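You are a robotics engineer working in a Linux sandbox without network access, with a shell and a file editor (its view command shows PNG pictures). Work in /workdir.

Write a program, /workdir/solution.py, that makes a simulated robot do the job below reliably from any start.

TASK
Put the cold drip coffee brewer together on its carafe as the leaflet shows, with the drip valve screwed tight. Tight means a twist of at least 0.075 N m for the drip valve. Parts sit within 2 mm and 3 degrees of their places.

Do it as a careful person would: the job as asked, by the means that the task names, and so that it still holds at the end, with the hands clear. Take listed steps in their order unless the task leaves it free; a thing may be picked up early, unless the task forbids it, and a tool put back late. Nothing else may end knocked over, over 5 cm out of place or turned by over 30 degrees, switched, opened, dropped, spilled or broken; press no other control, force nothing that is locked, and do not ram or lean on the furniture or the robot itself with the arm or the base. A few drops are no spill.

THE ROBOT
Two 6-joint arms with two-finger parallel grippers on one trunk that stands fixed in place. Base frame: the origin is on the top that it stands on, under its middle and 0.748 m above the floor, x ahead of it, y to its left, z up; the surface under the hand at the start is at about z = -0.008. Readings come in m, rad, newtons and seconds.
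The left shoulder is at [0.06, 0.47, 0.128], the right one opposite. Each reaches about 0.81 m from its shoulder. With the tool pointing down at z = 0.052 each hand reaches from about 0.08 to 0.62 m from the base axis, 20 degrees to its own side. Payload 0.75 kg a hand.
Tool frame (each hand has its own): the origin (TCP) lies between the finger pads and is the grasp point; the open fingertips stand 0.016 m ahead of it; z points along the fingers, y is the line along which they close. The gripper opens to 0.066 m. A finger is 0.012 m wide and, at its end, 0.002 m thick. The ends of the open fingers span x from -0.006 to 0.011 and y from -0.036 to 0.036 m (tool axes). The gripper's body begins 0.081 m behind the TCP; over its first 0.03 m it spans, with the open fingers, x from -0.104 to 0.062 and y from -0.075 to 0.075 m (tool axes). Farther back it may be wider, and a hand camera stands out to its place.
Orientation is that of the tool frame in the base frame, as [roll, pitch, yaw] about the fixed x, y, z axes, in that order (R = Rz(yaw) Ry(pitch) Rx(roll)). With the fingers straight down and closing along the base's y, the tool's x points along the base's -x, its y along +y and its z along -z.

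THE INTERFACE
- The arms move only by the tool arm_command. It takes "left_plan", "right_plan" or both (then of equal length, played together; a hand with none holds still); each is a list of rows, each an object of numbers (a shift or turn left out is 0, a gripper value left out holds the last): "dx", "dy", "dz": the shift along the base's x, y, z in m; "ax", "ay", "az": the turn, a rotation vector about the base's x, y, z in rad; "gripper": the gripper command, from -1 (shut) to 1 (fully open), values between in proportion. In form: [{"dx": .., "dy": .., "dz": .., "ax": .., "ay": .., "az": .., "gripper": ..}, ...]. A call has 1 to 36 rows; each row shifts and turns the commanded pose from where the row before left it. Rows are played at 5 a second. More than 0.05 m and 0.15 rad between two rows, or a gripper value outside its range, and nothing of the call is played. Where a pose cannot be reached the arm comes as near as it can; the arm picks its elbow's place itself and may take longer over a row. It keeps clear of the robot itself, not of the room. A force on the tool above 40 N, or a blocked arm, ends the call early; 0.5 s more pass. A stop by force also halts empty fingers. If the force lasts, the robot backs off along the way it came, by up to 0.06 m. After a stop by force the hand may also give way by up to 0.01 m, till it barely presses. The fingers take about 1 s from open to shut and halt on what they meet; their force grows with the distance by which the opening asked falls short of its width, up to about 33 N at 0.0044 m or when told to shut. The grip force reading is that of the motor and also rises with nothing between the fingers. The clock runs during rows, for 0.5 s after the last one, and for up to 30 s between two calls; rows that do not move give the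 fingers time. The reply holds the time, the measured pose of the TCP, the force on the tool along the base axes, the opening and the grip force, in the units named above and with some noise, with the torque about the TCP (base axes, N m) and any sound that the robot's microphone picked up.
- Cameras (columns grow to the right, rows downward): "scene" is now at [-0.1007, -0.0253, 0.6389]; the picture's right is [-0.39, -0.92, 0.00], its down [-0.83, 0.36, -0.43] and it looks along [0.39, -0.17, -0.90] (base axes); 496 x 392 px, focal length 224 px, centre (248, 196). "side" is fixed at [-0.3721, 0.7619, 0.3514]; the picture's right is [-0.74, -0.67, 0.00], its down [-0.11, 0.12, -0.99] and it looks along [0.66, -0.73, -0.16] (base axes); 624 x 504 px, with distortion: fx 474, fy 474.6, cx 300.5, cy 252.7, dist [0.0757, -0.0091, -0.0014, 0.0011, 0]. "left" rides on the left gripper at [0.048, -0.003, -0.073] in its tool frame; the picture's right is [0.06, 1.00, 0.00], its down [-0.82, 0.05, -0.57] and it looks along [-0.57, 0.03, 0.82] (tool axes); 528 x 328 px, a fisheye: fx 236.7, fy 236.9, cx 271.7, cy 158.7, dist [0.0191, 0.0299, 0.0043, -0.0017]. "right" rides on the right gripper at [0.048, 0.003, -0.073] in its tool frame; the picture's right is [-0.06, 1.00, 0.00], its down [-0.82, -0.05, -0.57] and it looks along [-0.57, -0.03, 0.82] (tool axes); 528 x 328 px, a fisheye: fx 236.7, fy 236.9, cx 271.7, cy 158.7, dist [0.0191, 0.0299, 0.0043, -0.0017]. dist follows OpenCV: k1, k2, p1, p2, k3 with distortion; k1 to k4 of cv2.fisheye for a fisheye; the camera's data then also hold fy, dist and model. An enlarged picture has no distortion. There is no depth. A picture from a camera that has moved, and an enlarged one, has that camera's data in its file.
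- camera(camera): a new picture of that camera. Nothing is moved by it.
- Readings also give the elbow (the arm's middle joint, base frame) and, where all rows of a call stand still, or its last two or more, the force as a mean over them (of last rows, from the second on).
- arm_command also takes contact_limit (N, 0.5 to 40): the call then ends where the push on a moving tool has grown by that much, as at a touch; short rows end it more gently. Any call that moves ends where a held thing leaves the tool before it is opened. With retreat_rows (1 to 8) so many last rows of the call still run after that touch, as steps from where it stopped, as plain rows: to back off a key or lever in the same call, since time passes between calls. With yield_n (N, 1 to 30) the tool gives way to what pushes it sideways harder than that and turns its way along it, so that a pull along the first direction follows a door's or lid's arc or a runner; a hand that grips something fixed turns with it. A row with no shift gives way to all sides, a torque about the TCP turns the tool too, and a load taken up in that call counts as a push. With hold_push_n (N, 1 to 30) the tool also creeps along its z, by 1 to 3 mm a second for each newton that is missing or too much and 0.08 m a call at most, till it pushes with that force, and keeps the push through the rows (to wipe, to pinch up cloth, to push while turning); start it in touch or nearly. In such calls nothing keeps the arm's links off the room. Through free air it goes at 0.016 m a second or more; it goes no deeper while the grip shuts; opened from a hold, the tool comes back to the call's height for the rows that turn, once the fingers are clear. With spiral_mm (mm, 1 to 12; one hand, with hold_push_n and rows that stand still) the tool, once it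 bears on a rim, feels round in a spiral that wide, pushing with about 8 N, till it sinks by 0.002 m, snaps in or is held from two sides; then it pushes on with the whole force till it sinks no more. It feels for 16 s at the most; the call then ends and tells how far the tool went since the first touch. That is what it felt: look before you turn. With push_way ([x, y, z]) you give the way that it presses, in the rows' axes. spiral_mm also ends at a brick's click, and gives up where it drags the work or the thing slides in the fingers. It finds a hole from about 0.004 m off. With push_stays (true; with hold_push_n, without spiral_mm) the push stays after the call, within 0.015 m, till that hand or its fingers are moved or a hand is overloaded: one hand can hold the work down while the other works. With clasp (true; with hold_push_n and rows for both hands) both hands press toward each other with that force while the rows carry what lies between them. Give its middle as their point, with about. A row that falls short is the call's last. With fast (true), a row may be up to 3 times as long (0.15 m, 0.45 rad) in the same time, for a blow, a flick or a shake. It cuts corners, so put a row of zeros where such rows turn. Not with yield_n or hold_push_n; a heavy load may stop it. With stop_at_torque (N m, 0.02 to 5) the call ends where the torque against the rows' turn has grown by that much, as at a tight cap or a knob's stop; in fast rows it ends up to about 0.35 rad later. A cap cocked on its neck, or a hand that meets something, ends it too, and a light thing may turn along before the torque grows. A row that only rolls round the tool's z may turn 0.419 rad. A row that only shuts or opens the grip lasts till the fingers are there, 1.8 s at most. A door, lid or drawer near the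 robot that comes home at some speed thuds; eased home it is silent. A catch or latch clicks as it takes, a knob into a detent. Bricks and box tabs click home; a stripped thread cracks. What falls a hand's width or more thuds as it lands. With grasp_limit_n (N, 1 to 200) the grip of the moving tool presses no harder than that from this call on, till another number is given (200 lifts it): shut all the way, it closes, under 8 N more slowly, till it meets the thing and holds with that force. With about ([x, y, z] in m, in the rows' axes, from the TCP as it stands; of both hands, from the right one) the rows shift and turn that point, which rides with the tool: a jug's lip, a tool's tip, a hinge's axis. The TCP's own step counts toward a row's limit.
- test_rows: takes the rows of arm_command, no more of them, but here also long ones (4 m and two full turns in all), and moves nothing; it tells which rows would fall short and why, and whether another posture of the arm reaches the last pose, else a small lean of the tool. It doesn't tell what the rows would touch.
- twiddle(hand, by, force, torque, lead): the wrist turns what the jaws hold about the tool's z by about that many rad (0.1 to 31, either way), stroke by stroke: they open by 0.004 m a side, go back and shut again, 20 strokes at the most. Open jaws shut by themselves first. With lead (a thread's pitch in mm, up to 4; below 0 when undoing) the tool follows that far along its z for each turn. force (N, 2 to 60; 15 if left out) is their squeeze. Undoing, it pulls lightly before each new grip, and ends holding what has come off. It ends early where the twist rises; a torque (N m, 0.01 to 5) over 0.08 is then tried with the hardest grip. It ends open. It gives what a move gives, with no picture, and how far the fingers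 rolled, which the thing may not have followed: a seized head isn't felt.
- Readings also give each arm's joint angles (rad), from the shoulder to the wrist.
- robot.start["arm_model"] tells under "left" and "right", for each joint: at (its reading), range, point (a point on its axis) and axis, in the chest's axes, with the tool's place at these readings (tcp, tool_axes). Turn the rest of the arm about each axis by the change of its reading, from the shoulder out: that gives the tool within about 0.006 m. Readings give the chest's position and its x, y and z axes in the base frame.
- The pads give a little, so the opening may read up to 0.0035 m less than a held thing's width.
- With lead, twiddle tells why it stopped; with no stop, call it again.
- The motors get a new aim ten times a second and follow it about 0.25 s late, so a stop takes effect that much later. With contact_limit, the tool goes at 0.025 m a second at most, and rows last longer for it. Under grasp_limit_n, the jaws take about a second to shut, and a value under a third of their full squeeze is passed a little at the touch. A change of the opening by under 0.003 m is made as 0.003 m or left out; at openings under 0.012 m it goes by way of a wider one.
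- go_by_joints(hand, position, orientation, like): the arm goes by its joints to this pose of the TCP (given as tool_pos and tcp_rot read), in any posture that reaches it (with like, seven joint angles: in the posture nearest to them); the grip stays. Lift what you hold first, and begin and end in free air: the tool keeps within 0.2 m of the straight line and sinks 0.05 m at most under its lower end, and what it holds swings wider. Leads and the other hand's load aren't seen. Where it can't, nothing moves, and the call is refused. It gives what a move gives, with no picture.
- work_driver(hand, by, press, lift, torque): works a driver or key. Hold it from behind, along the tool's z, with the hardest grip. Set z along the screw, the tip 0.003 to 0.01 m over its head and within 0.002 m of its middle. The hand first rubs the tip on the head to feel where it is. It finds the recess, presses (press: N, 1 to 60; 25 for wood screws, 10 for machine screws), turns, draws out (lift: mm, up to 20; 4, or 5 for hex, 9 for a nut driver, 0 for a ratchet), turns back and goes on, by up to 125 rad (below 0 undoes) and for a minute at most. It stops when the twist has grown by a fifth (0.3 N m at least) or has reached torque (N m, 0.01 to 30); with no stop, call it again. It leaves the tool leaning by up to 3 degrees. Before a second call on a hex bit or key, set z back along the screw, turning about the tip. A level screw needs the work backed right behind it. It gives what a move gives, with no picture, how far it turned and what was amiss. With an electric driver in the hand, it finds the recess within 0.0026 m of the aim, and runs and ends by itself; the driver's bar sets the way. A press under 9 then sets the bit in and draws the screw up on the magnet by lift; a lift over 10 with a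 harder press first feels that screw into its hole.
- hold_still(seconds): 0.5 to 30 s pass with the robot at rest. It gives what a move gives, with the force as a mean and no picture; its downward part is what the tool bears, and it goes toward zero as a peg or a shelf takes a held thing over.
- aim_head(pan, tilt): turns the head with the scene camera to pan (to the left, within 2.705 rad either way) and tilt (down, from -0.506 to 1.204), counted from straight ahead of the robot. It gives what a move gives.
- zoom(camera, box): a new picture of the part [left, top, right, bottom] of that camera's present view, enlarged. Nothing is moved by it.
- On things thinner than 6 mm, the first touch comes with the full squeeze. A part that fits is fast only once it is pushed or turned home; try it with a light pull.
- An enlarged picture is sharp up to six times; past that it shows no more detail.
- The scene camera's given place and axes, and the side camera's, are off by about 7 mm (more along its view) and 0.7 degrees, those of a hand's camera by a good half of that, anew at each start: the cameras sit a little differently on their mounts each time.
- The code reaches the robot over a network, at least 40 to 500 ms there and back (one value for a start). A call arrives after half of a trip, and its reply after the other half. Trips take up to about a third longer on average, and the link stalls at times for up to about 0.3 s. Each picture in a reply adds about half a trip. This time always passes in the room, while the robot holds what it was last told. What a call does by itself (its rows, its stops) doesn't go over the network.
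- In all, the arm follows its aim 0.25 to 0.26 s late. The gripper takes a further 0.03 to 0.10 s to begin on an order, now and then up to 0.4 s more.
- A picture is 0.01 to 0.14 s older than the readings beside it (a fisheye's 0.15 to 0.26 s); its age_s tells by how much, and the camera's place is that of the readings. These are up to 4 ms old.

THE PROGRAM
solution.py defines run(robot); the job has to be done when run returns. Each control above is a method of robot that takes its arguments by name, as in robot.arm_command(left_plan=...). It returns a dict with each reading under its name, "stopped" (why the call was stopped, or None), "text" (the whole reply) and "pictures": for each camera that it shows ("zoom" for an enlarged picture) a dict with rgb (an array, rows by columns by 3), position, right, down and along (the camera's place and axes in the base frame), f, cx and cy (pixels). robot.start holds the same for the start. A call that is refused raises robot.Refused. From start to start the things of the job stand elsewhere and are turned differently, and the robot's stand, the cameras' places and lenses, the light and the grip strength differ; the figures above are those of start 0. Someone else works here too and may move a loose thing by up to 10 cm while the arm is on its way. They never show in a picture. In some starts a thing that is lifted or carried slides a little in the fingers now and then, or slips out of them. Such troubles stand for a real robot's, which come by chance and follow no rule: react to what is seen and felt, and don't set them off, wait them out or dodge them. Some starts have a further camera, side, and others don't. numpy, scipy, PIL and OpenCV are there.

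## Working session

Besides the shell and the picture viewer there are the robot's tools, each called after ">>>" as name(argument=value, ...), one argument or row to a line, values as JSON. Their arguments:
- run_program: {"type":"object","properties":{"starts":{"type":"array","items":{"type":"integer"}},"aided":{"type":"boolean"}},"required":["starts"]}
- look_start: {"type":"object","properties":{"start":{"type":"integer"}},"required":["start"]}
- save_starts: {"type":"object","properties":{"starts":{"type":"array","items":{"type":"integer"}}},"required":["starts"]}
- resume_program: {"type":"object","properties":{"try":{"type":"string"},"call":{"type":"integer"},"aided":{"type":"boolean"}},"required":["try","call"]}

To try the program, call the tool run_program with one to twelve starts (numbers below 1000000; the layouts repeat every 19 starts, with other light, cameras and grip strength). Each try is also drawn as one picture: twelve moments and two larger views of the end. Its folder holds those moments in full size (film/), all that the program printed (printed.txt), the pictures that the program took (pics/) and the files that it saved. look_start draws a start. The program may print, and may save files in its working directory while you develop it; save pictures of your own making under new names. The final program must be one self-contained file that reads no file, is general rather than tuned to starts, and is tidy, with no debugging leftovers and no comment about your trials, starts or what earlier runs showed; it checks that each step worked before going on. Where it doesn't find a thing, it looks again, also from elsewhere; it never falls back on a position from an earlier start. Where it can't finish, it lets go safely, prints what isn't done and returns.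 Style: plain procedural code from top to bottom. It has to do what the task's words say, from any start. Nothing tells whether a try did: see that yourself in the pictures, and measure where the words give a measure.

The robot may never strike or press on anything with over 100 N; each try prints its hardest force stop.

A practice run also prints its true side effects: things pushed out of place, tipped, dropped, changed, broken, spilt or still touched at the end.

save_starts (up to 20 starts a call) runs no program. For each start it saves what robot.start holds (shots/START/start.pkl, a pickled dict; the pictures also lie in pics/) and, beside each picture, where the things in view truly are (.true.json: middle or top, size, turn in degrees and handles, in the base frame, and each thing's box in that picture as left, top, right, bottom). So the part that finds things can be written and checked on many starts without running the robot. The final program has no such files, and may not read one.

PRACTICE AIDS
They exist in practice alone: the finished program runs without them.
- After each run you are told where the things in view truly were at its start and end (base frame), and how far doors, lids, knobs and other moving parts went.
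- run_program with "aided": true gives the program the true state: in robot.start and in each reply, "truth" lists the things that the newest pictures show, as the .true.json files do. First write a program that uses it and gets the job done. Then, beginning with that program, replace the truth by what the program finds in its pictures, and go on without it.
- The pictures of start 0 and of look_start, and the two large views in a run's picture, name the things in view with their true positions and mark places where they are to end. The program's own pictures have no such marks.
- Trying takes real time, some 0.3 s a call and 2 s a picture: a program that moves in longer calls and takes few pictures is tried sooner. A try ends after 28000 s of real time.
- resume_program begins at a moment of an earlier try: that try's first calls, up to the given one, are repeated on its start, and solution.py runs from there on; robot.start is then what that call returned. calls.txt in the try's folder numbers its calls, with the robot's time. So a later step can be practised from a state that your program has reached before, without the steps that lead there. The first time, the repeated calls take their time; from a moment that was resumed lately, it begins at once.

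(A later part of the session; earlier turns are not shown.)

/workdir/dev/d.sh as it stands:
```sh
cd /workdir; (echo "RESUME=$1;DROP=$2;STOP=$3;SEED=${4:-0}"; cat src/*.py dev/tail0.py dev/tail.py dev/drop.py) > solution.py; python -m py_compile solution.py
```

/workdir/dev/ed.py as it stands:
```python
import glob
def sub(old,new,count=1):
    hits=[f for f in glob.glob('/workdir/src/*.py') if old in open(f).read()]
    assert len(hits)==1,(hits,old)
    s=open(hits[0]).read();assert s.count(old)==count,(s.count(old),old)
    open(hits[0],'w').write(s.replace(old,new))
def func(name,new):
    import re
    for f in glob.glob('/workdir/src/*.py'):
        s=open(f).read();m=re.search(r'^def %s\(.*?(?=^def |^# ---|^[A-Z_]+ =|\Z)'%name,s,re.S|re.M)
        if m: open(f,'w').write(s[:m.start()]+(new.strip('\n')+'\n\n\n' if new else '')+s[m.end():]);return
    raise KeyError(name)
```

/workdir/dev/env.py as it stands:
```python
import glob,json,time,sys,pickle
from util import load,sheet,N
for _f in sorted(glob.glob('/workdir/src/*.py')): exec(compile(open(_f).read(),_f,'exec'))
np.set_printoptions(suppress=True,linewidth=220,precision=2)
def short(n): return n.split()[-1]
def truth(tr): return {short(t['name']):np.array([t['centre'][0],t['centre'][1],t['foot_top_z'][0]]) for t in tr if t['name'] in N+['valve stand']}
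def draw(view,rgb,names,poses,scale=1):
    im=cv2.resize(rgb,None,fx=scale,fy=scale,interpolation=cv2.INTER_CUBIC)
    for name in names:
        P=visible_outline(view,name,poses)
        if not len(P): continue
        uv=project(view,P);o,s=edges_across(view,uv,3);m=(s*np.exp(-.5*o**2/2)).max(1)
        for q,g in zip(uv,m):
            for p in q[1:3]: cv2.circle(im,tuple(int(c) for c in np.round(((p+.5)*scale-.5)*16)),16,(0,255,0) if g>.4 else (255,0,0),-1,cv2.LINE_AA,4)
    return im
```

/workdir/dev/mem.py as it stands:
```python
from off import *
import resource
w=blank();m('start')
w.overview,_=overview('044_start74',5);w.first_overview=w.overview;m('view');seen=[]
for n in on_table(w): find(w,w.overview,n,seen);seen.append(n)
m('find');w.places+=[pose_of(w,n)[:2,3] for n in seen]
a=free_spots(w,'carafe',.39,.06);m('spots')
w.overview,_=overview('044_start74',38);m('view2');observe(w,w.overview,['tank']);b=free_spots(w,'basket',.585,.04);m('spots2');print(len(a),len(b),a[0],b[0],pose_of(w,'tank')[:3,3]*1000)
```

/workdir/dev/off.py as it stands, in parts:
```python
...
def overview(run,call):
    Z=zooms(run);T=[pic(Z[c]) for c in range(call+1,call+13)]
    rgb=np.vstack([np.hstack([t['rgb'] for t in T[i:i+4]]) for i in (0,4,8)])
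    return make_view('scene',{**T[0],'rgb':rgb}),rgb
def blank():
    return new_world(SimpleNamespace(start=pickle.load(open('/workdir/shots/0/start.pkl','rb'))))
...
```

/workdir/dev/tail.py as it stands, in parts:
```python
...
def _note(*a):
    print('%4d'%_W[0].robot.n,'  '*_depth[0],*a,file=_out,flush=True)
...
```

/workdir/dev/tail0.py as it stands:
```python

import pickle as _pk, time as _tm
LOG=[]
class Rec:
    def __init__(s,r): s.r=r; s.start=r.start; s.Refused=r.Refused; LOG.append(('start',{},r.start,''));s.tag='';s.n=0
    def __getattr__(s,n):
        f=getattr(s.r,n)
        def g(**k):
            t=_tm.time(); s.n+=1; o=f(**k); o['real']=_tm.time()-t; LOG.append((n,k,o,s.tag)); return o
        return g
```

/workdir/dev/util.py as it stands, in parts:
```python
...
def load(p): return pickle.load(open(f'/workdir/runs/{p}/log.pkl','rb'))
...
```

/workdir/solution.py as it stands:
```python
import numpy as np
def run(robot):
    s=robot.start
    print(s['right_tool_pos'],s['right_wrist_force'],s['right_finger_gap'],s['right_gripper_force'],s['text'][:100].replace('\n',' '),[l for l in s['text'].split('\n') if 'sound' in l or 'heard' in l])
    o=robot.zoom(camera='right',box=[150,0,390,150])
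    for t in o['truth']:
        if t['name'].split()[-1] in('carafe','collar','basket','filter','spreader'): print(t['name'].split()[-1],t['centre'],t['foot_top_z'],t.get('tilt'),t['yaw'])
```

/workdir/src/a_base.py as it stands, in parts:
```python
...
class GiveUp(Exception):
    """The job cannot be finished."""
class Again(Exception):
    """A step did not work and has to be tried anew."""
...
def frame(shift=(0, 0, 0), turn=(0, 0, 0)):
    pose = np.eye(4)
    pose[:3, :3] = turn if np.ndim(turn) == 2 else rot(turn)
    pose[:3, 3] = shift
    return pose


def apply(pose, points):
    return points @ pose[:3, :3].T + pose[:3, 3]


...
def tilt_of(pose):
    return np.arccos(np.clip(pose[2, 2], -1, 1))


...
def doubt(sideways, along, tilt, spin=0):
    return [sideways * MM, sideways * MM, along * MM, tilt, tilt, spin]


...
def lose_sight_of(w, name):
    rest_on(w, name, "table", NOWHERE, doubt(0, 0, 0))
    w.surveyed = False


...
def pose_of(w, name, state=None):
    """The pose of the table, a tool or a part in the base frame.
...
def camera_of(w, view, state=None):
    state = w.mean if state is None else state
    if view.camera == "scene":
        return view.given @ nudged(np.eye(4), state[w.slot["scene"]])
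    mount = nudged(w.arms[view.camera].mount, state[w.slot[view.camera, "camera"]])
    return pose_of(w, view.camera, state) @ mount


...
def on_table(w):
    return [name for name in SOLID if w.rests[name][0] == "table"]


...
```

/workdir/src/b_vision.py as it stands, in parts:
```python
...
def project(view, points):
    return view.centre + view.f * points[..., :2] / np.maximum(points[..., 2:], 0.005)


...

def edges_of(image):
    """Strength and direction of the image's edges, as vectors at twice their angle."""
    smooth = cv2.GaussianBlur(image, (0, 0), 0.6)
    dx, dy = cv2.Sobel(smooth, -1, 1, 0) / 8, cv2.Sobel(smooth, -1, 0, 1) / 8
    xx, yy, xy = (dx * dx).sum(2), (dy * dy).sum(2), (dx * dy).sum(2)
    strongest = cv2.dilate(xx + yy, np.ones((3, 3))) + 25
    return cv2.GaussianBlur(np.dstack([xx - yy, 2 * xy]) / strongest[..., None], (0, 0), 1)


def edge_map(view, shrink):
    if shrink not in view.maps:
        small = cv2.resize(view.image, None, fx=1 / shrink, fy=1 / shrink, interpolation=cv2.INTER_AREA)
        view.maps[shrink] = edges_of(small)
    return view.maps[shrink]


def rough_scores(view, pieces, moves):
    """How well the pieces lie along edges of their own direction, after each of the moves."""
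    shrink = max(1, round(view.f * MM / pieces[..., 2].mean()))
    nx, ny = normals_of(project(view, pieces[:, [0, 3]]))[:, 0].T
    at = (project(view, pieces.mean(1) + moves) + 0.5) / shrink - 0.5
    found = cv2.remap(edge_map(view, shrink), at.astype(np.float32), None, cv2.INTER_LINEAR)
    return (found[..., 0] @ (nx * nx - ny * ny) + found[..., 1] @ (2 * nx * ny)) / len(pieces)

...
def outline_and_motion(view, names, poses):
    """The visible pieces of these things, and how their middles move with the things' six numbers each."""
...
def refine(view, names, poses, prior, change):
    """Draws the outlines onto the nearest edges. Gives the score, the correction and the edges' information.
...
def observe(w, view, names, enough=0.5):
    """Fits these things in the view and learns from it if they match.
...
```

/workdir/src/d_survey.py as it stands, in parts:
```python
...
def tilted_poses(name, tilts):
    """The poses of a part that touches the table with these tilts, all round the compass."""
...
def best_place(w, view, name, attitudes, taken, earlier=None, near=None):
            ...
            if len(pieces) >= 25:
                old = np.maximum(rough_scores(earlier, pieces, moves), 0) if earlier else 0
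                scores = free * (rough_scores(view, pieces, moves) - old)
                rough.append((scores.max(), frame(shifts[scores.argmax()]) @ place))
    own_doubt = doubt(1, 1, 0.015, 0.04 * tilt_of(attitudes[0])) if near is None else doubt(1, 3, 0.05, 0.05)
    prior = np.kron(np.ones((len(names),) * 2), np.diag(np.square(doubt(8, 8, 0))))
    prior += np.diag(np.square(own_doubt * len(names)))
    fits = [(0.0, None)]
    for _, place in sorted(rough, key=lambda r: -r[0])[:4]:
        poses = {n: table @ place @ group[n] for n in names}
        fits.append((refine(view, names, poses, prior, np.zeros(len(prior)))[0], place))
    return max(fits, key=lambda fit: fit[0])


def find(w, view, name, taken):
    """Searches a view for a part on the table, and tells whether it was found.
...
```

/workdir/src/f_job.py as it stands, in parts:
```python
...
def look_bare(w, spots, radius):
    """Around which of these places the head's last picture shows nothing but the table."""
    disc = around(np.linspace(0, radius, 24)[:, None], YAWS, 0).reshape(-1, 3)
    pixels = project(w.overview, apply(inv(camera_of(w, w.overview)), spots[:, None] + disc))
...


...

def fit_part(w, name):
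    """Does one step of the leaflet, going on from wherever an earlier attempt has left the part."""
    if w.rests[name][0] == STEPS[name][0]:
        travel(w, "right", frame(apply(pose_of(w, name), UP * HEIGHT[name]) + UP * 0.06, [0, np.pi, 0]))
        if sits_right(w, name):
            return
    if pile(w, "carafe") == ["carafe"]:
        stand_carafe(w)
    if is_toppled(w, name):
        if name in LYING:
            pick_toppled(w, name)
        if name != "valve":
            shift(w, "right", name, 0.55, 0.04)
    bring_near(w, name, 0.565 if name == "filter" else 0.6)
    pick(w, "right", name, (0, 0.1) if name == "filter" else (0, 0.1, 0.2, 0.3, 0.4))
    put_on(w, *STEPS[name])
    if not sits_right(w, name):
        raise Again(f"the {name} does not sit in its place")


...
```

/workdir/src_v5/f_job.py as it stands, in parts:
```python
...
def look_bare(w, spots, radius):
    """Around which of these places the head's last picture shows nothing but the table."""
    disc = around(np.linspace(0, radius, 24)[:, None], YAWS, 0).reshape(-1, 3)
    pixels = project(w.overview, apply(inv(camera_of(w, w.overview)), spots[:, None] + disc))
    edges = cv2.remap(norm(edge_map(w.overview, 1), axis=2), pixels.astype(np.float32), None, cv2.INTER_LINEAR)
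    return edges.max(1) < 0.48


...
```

View /tmp/retries.png

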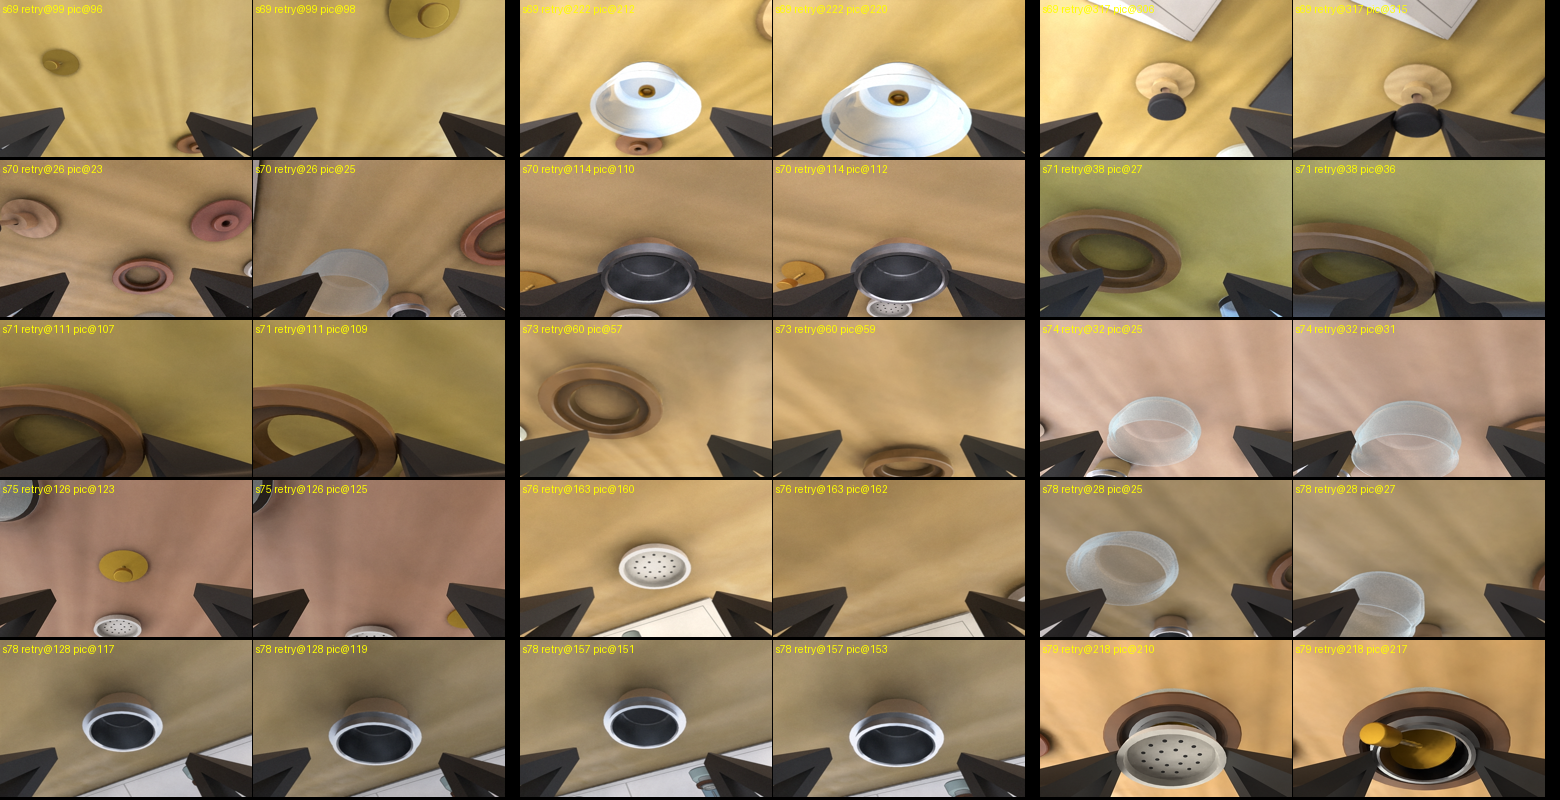

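```bash
cd /workdir/dev && export OMP_NUM_THREADS=1 OPENBLAS_NUM_THREADS=1; python3 - <<'P'
from ed import *
sub('''    left, top, wide, high = cv2.boundingRect(np.maximum(pixels, 0).reshape(-1, 2).astype(np.float32))
    edges = norm(edges_of(w.overview.image[top:top + high, left:left + wide]), axis=2)
    return cv2.remap(edges, (pixels - [left, top]).astype(np.float32), None, cv2.INTER_LINEAR).max(1) < 0.48
''','''    edges = cv2.remap(norm(edge_map(w.overview, 1), axis=2), pixels.astype(np.float32), None, cv2.INTER_LINEAR)
    return edges.max(1) < 0.48
''')
func('edges_of','')
func('edge_map','''
def edge_map(view, shrink):
    """Strength and direction of the edges in the shrunken view, as vectors at twice their angle."""
    if shrink not in view.maps:
        xx = yy = xy = 0
        for colour in np.moveaxis(view.image, 2, 0):
            small = cv2.resize(colour, None, fx=1 / shrink, fy=1 / shrink, interpolation=cv2.INTER_AREA)
            small = cv2.GaussianBlur(small, (0, 0), 0.6)
            dx, dy = cv2.Sobel(small, -1, 1, 0) / 8, cv2.Sobel(small, -1, 0, 1) / 8
            xx, yy, xy = xx + dx * dx, yy + dy * dy, xy + dx * dy
        strongest = cv2.dilate(xx + yy, np.ones((3, 3))) + 25
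        view.maps[shrink] = cv2.GaussianBlur(np.dstack([xx - yy, 2 * xy]) / strongest[..., None], (0, 0), 1)
    return view.maps[shrink]
''')
P
python3 mem.py
cat > blind.py <<'P'

_put=put_on;_N={'spreader':3,'valve':3,'collar':3}
def put_on(w,parent,rise):
    n=w.arms['right'].held
    if _N.get(n) and parent!='stand':
        _N[n]-=1;raise Again('test doubt')
    return _put(w,parent,rise)
_kt2=keep_trying
def keep_trying(w,step,*a):
    if step.__name__=='g' and not a: raise GiveUp('test over')
    return _kt2(w,step,*a)
_fd=feel_down
def feel_down(w,h):
    k=len(LOG);_note('feel_down');_fd(w,h);_note('!! felt',[l[2][h+'_wrist_force'][2] for l in LOG[k:] if l[0]=='arm_command'])
P
cd /workdir; cat src/*.py dev/tail0.py dev/tail.py dev/blind.py > solution.py; python3 -m py_compile solution.py
```

```text
start 86 41 | view 191 148 | find 239 194 | spots 239 194 | view2 265 214 | spots2 294 251 | 94 207 [ 0.14 -0.14 -0.  ] [ 0.16  0.04 -0.  ] [ 272.46 -189.97   -3.15]
```

>>> run_program(
  starts=[78,74],
)

```text
start 78: the program ran to its end; ended at 1278 s after 687 calls; force stops 0; side effects: none; picture: runs/048_start78/film.png
truly, at the start (base frame, m): glass carafe middle [0.373, -0.097, 0.036], turned 129.0 degrees; wooden collar middle [0.253, 0.038, 0.005], turned -109.0 degrees; grounds basket middle [0.441, 0.026, 0.02], turned 142.0 degrees; mesh filter middle [0.145, 0.18, 0.014], turned 52.0 degrees; drip spreader middle [0.348, 0.144, 0.002], turned 22.0 degrees; drip tank middle [0.42, -0.253, 0.047], turned -100.0 degrees; wooden tank lid middle [0.14, -0.138, 0.007], turned -71.0 degrees; drip valve middle [0.25, -0.282, 0.049], turned 81.0 degrees; ball top middle [0.428, 0.253, 0.018], turned 86.0 degrees; small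 orange button middle [0.339, 0.267, 0.006], turned 86.0 degrees; small black button middle [0.279, 0.271, 0.006], turned 86.0 degrees; valve stand middle [0.251, -0.282, 0.016], turned -99.0 degrees; small black button middle [0.344, 0.327, 0.006], turned 86.0 degrees; dust washer middle [0.432, 0.319, 0.015], turned 86.0 degrees; small orange button middle [0.283, 0.332, 0.006], turned 86.0 degrees; peg board middle [0.432, 0.317, 0.006], turned -94.0 degrees
truly, at the end (base frame, m): glass carafe middle [0.274, -0.152, 0.036], turned 138.0 degrees; wooden collar middle [0.273, -0.153, 0.082], turned -139.0 degrees; grounds basket middle [0.273, -0.153, 0.071], turned 125.0 degrees; mesh filter middle [0.273, -0.153, 0.068], turned 13.0 degrees; drip spreader middle [0.273, -0.153, 0.1], turned -29.0 degrees; drip tank middle [0.273, -0.154, 0.138], turned -170.0 degrees; wooden tank lid middle [0.273, -0.154, 0.197], turned -47.0 degrees; drip valve middle [0.273, -0.154, 0.18], turned 174.0 degrees; small black button middle [0.287, 0.393, 0.006], turned 86.0 degrees; small black button middle [0.348, 0.388, 0.006], turned 86.0 degrees; tea set leaflet middle [0.422, -0.635, 0.126], turned -94.0 degrees; small orange button middle [0.283, 0.332, 0.006], turned 86.0 degrees; arcade stick case middle [0.387, 0.586, 0.039], turned -94.0 degrees; small black button middle [0.344, 0.327, 0.006], turned 86.0 degrees; valve stand middle [0.248, -0.284, 0.016], turned -101.0 degrees; shaft sleeve middle [0.437, 0.377, 0.016], turned 86.0 degrees
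Not done: screw the valve tight (test over).
real 1147 s, calls 1002 s

start 74: the program ran to its end; ended at 954 s after 596 calls; force stops 0; side effects: none; picture: runs/048_start74/film.png
truly, at the start (base frame, m): glass carafe middle [0.275, 0.007, 0.039], turned -64.0 degrees; wooden collar middle [0.152, 0.163, 0.008], turned 80.0 degrees; grounds basket middle [0.373, 0.121, 0.023], turned 84.0 degrees; mesh filter middle [0.478, 0.141, 0.017], turned -71.0 degrees; drip spreader middle [0.415, -0.007, 0.005], turned -101.0 degrees; drip tank middle [0.27, -0.194, 0.05], turned -162.0 degrees; wooden tank lid middle [0.399, -0.1, 0.01], turned 114.0 degrees; drip valve middle [0.376, -0.216, 0.052], turned 91.0 degrees; valve stand middle [0.377, -0.216, 0.019], turned -89.0 degrees; ball top middle [0.399, 0.274, 0.021], turned 90.0 degrees; small orange button middle [0.31, 0.281, 0.009], turned 90.0 degrees; small black button middle [0.249, 0.282, 0.009], turned 90.0 degrees; small black button middle [0.311, 0.342, 0.009], turned 90.0 degrees; dust washer middle [0.4, 0.34, 0.018], turned 90.0 degrees; small orange button middle [0.25, 0.343, 0.009], turned 90.0 degrees; peg board middle [0.4, 0.338, 0.009], turned -90.0 degrees
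truly, at the end (base frame, m): glass carafe middle [0.133, -0.139, 0.039], turned -54.0 degrees; wooden collar middle [0.132, -0.139, 0.085], turned -111.0 degrees; grounds basket middle [0.339, -0.05, 0.023], turned 20.0 degrees; mesh filter middle [0.478, 0.141, 0.017], turned -71.0 degrees; drip spreader middle [0.415, -0.007, 0.005], turned -101.0 degrees; drip tank middle [0.27, -0.194, 0.05], turned -162.0 degrees; wooden tank lid middle [0.399, -0.1, 0.01], turned 114.0 degrees; drip valve middle [0.376, -0.216, 0.052], turned 91.0 degrees; small black button middle [0.25, 0.404, 0.009], turned 90.0 degrees; small black button middle [0.311, 0.403, 0.009], turned 90.0 degrees; small orange button middle [0.25, 0.343, 0.009], turned 90.0 degrees; small black button middle [0.311, 0.342, 0.009], turned 90.0 degrees; shaft sleeve middle [0.4, 0.398, 0.019], turned 90.0 degrees; arcade stick case middle [0.337, 0.603, 0.042], turned -90.0 degrees; tea set leaflet middle [0.45, -0.613, 0.13], turned -90.0 degrees; dust washer middle [0.4, 0.34, 0.018], turned 90.0 degrees
Not done: fit the basket, fit the filter, fit the spreader, fit the tank, fit the lid, fit the valve, screw the valve tight (the basket is not where it was).
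real 1051 s, calls 611 s
```

```bash
cd /workdir && for s in 78 74; do grep -h -E "!!|STEP|set_down" runs/048_start$s/trace.txt | sed 's/  */ /g; s/Again//; s/fit_part//' | cut -c1-170 | tr '\n' ';'; echo; echo; done; grep -h -E "basket|!!" runs/048_start74/trace.txt | awk '$1>150' | sed 's/  */ /g; s/-0\.0\b/0/g' | cut -c1-100 | head -48
```

```text
 2 STEP ('', 'collar'); 40 set_down right; 106 !! felt [3.3, 4.3, 1.3, 5.1, 5.1, 5.7, 3.5, 5.8, 4.3, 5.0, 5.0, 2.4, 3.4, 5.1, 4.6, 5.0, 4.9, 6.5, 2.4, 7.7, 5.9, 9.6, 6.0, -7.9, -3.9]; 160 STEP ('', 'basket'); 183 set_down left; 207 !! ('stopped in row 8 (right hand): the held thing left the tool; the commanded pose is now the measured one'); 232 !! ('the basket is not where it was'); 288 STEP ('', 'filter'); 307 set_down left; 357 STEP ('', 'spreader'); 375 set_down left; 440 !! felt [3.6, 5.0, 4.3, 5.5, 5.0, 4.8, 5.4, 5.2, 5.2, 2.7, 4.8, 4.5, 5.2, 5.0, 4.0, 4.3, 7.1, 13.9, 13.5, 15.2, 15.8, 4.6, -7.2, -7.0]; 488 STEP ('', 'tank'); 522 STEP ('', 'lid'); 556 STEP ('', 'valve'); 626 !! ('the stand is not where it was'); 686 STEP ('clear_hands',);

 2 STEP ('', 'collar'); 41 set_down right; 75 set_down left; 90 !! ('the collar is not where it was'); 124 !! ('stopped in row 8 (right hand): the held thing left the tool; the commanded pose is now the measured one'); 189 !! felt [-5.2, 5.2, 5.6, 5.5, 3.6, 5.9, 4.9, 4.5, 4.8, 5.4, 5.6, 6.0, 3.7, 5.2, 4.4, 5.1, 6.7, 5.9, 7.6, 8.2, 14.7, 3.0, -7.2, -8.2]; 254 STEP ('', 'basket'); 275 set_down left; 303 !! ('stopped in row 6 (right hand): the held thing left the tool; the commanded pose is now the measured one'); 358 !! ('I cannot find the basket'); 410 !! ('I cannot find the basket'); 462 !! ('I cannot find the basket'); 501 !! ('the basket is not where it was'); 522 !! ('the basket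 is not where it was'); 562 !! ('the basket is not where it was'); 595 !! ('the basket is not where it was'); 595 STEP ('clear_hands',);

 189 !! felt [-5.2, 5.2, 5.6, 5.5, 3.6, 5.9, 4.9, 4.5, 4.8, 5.4, 5.6, 6.0, 3.7, 5.2, 4.4, 5.1, 6.7, 
 204 search basket 1 scene 0.79 [370 124]
 204 obs basket 0.78 d [-0.2 -0.5 0.2] on table [371.4 124.3 0.0] ax [0.0 0.0]
 254 STEP ('fit_part', 'basket')
 254 shift left basket
 254 pick left basket
 263 obs basket 0.80 0.80 d [-1.3 -0.5 -0.1] on table [372.2 124.8 0.1] ax [0.0 0.1]
 265 obs basket 0.81 0.81 d [0.3 -0.4 0.4] on table [372.6 124.5 0.2] ax [0 0.1]
 273 obs basket 0.85 0.85 d [-0.2 0.2 0.1] on left [0.0 0 -0.1] ax [-13.8 0.3]
 275 obs basket 0.85 0.85 d [0.0 0.0 0] on left [0.0 0 -0.1] ax [-13.8 0.3]
 277 obs basket 0.89 0.89 d [0 0.0 0.0] on left [0.0 0 -0.1] ax [-13.8 0.3]
 286 obs basket 0.80 0.80 d [0.8 -0.5 0.6] on table [315.4 -0.2 0.0] ax [-0.1 0.0]
 287 pick right basket
 289 obs basket 0.89 0.89 d [-0.3 -0.3 1.0] on table [315.2 -0.2 0.1] ax [-0.1 0.0]
 291 obs basket 0.88 0.88 d [-0.3 -0.2 0.2] on table [315.1 -0.4 0.1] ax [0 0.0]
 302 obs basket 0.90 0.89 d [0.8 -0.5 -0.1] on right [0.5 0.0 -0.3] ax [-0.1 0.0]
 303 !! Again('stopped in row 6 (right hand): the held thing left the tool; the commanded pose is no
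 324 search basket 1 scene 0.52 [304 -42]
 324 search basket 33 scene 0.53 [354 -40]
 324 search basket 258 scene 0.59 [309 -53]
 337 search basket 1 scene 0.61 [116 -638]
 350 search basket 1 scene 0.52 [532 -222]
 352 search basket 1 right 0.37 [518 -324]
 354 search basket 1 right 0.51 [550 -230]
 356 search basket 1 right 0.51 [532 -222]
 358 search basket 1 right 0.48 [528 -234]
 358 !! Again('I cannot find the basket')
 376 search basket 1 scene 0.54 [116 -636]
 376 search basket 33 scene 0.53 [354 -40]
 376 search basket 258 scene 0.59 [310 -58]
 389 search basket 1 scene 0.58 [120 -638]
 402 search basket 1 scene 0.50 [532 -222]
 404 search basket 1 right 0.41 [438 -430]
 406 search basket 1 right 0.50 [552 -230]
 408 search basket 1 right 0.48 [544 -230]
 410 search basket 1 right 0.49 [528 -234]
 410 !! Again('I cannot find the basket')
 428 search basket 1 scene 0.50 [532 -226]
 428 search basket 33 scene 0.55 [352 -44]
 428 search basket 258 scene 0.53 [310 -39]
 441 search basket 1 scene 0.56 [114 -638]
 454 search basket 1 scene 0.47 [532 -224]
 456 search basket 1 right 0.41 [362 -258]
 458 search basket 1 right 0.52 [566 -244]
 460 search basket 1 right 0.54 [594 -250]
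 462 search basket 1 right 0.51 [568 -236]
 462 !! Again('I cannot find the basket')
 480 search basket 1 scene 0.53 [116 -638]
```

```bash
cd /workdir/dev && export OMP_NUM_THREADS=1 OPENBLAS_NUM_THREADS=1; grep aim_head ../runs/048_start74/calls.txt | head -7 | tr '\n' ';'; cat > b74.py <<'P'
from off import *
run='048_start74'
w=blank();w.overview,rgb0=overview(run,5);w.first_overview=w.overview;seen=[]
for n in on_table(w): find(w,w.overview,n,seen);seen.append(n)
w.places+=[pose_of(w,n)[:2,3] for n in seen]
w.overview,rgb=overview(run,312);lose_sight_of(w,'basket');v=w.overview
w.robot=None;pickle.dump((w,rgb),open('/tmp/w74.pkl','wb'))
x,y=map(int,project(v,apply(inv(camera_of(w,v)),np.array([.339,-.05,.02]))))
Image.fromarray(rgb[y-110:y+110,x-160:x+160]).resize((960,660),Image.BICUBIC).save('/tmp/o.png')
P
python3 b74.py
```

```text
5 11.3 s aim_head;97 182.4 s aim_head;133 230.7 s aim_head;192 306.6 s aim_head;312 502.0 s aim_head;325 536.0 s aim_head;338 541.3 s aim_head;
```

View /tmp/o.png

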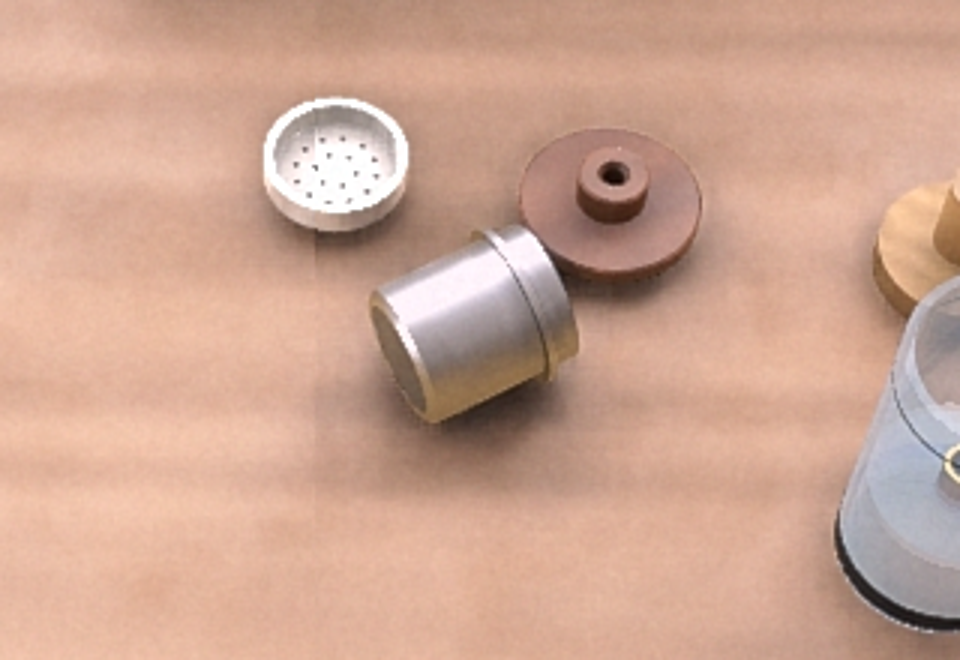

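```bash
cd /workdir/dev && export OMP_NUM_THREADS=1 OPENBLAS_NUM_THREADS=1; cat > b74b.py <<'P'
from off import *
w,rgb=pickle.load(open('/tmp/w74.pkl','rb'));view=w.overview;name='basket';names=[name]
table = inv(camera_of(w, view)) @ pose_of(w, "table")
shifts = np.mgrid[-0.04:0.04:0.002, -0.04:0.04:0.002, 0:1].reshape(3, -1).T;moves=(shifts @ table[:3, :3].T)[:, None]
prior=np.diag(np.square(doubt(8,8,0)))+np.diag(np.square(doubt(1,1,.015,.06)))
for k,place in enumerate(frame([.32,-.04,0])@tilted_poses(name,[LYING[name]])):
    pieces,_=outline_and_motion(view,names,{name:table@place})
    a=rough_scores(view,pieces,moves);s=a-np.maximum(rough_scores(w.first_overview,pieces,moves),0);p=frame(shifts[s.argmax()])@place
    print(k,len(pieces),'%.2f %.2f %.2f'%(s.max(),a[s.argmax()],refine(view,names,{name:table@p},prior,np.zeros(6))[0]),(apply(p,UP*.026)[:2]*1000).round(),end=' | ')
P
python3 b74b.py
```

```text
0 81 0.21 0.22 0.50 [336. -50.] | 1 83 0.18 0.22 0.56 [336. -44.] | 2 83 0.18 0.21 0.53 [338. -40.] | 3 83 0.12 0.13 0.54 [334. -36.] | 4 81 0.14 0.14 0.45 [314. -48.] | 5 81 0.13 0.13 0.47 [320. -46.] | 6 81 0.14 0.14 0.46 [326. -44.] | 7 79 0.15 0.15 0.42 [308. -36.] | 8 111 0.14 0.14 0.43 [322. -38.] | 9 115 0.10 0.14 0.45 [308. -40.] | 10 115 0.07 0.08 0.42 [316. -42.] | 11 115 0.08 0.08 0.37 [358. -14.] | 12 113 0.10 0.11 0.39 [356. -16.] | 13 113 0.13 0.14 0.46 [332. -60.] | 14 113 0.17 0.18 0.55 [334. -56.] | 15 113 0.22 0.22 0.55 [334. -50.] | 16 111 0.24 0.24 0.47 [332. -52.] | 17 113 0.24 0.26 0.52 [330. -46.] | 18 113 0.20 0.24 0.49 [328. -42.] | 19 113 0.16 0.18 0.48 [326. -42.] | 20 115 0.16 0.16 0.48 [324. -38.] | 21 115 0.13 0.13 0.50 [320. -36.] | 22 115 0.12 0.12 0.50 [324. -46.] | 23 117 0.12 0.12 0.47 [332. -50.] | 24 107 0.16 0.16 0.45 [310.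 -52.] | 25 77 0.13 0.18 0.50 [318. -52.] | 26 83 0.14 0.21 0.77 [340. -48.] | 27 81 0.17 0.24 0.81 [340. -46.] | 28 83 0.11 0.12 0.43 [316. -50.] | 29 83 0.09 0.09 0.43 [310. -44.] | 30 83 0.12 0.12 0.44 [308. -46.] | 31 83 0.17 0.17 0.52 [332. -48.] | 32 81 0.19 0.19 0.49 [338. -50.] | 
```

```bash
cd /workdir/dev && export OMP_NUM_THREADS=1 OPENBLAS_NUM_THREADS=1; python3 - <<'P'
from ed import *
sub('''    for _, place in sorted(rough, key=lambda r: -r[0])[:4]:
        poses = {n: table @ place @ group[n] for n in names}
        fits.append((refine(view, names, poses, prior, np.zeros(len(prior)))[0], place))
''','''    for _, place in sorted(rough, key=lambda r: -r[0])[:100 if earlier else 6]:
        start = names, {n: table @ place @ group[n] for n in names}, prior, np.zeros(len(prior))
        score = refine(view, *start)[0]
        if not earlier or refine(earlier, *start)[0] < score - 0.1:
            fits.append((score, place))
''')
P
python3 - <<'P'
from off import *
for f,n,t in(('74','basket',['lid','spreader','tank','stand','filter']),('59','tank',['lid','stand'])):
    w,rgb=pickle.load(open(f'/tmp/w{f}.pkl','rb'));t0=time.time()
    print(find(w,w.overview,n,t),apply(pose_of(w,n),UP*HEIGHT[n]/2)*1000,tilt_of(pose_of(w,n)),observe(w,w.overview,[n]),time.time()-t0)
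P
sh d.sh None "['basket','filter','tank','valve']" "'screw'"
```

```text
True [340.49 -45.63  22.75] 1.4748632951519103 0.8102465763883325 41.3170063495636
True [ 515.91 -233.11   63.4 ] 0.6233901401171442 0.8611550068385755 211.1301634311676
```

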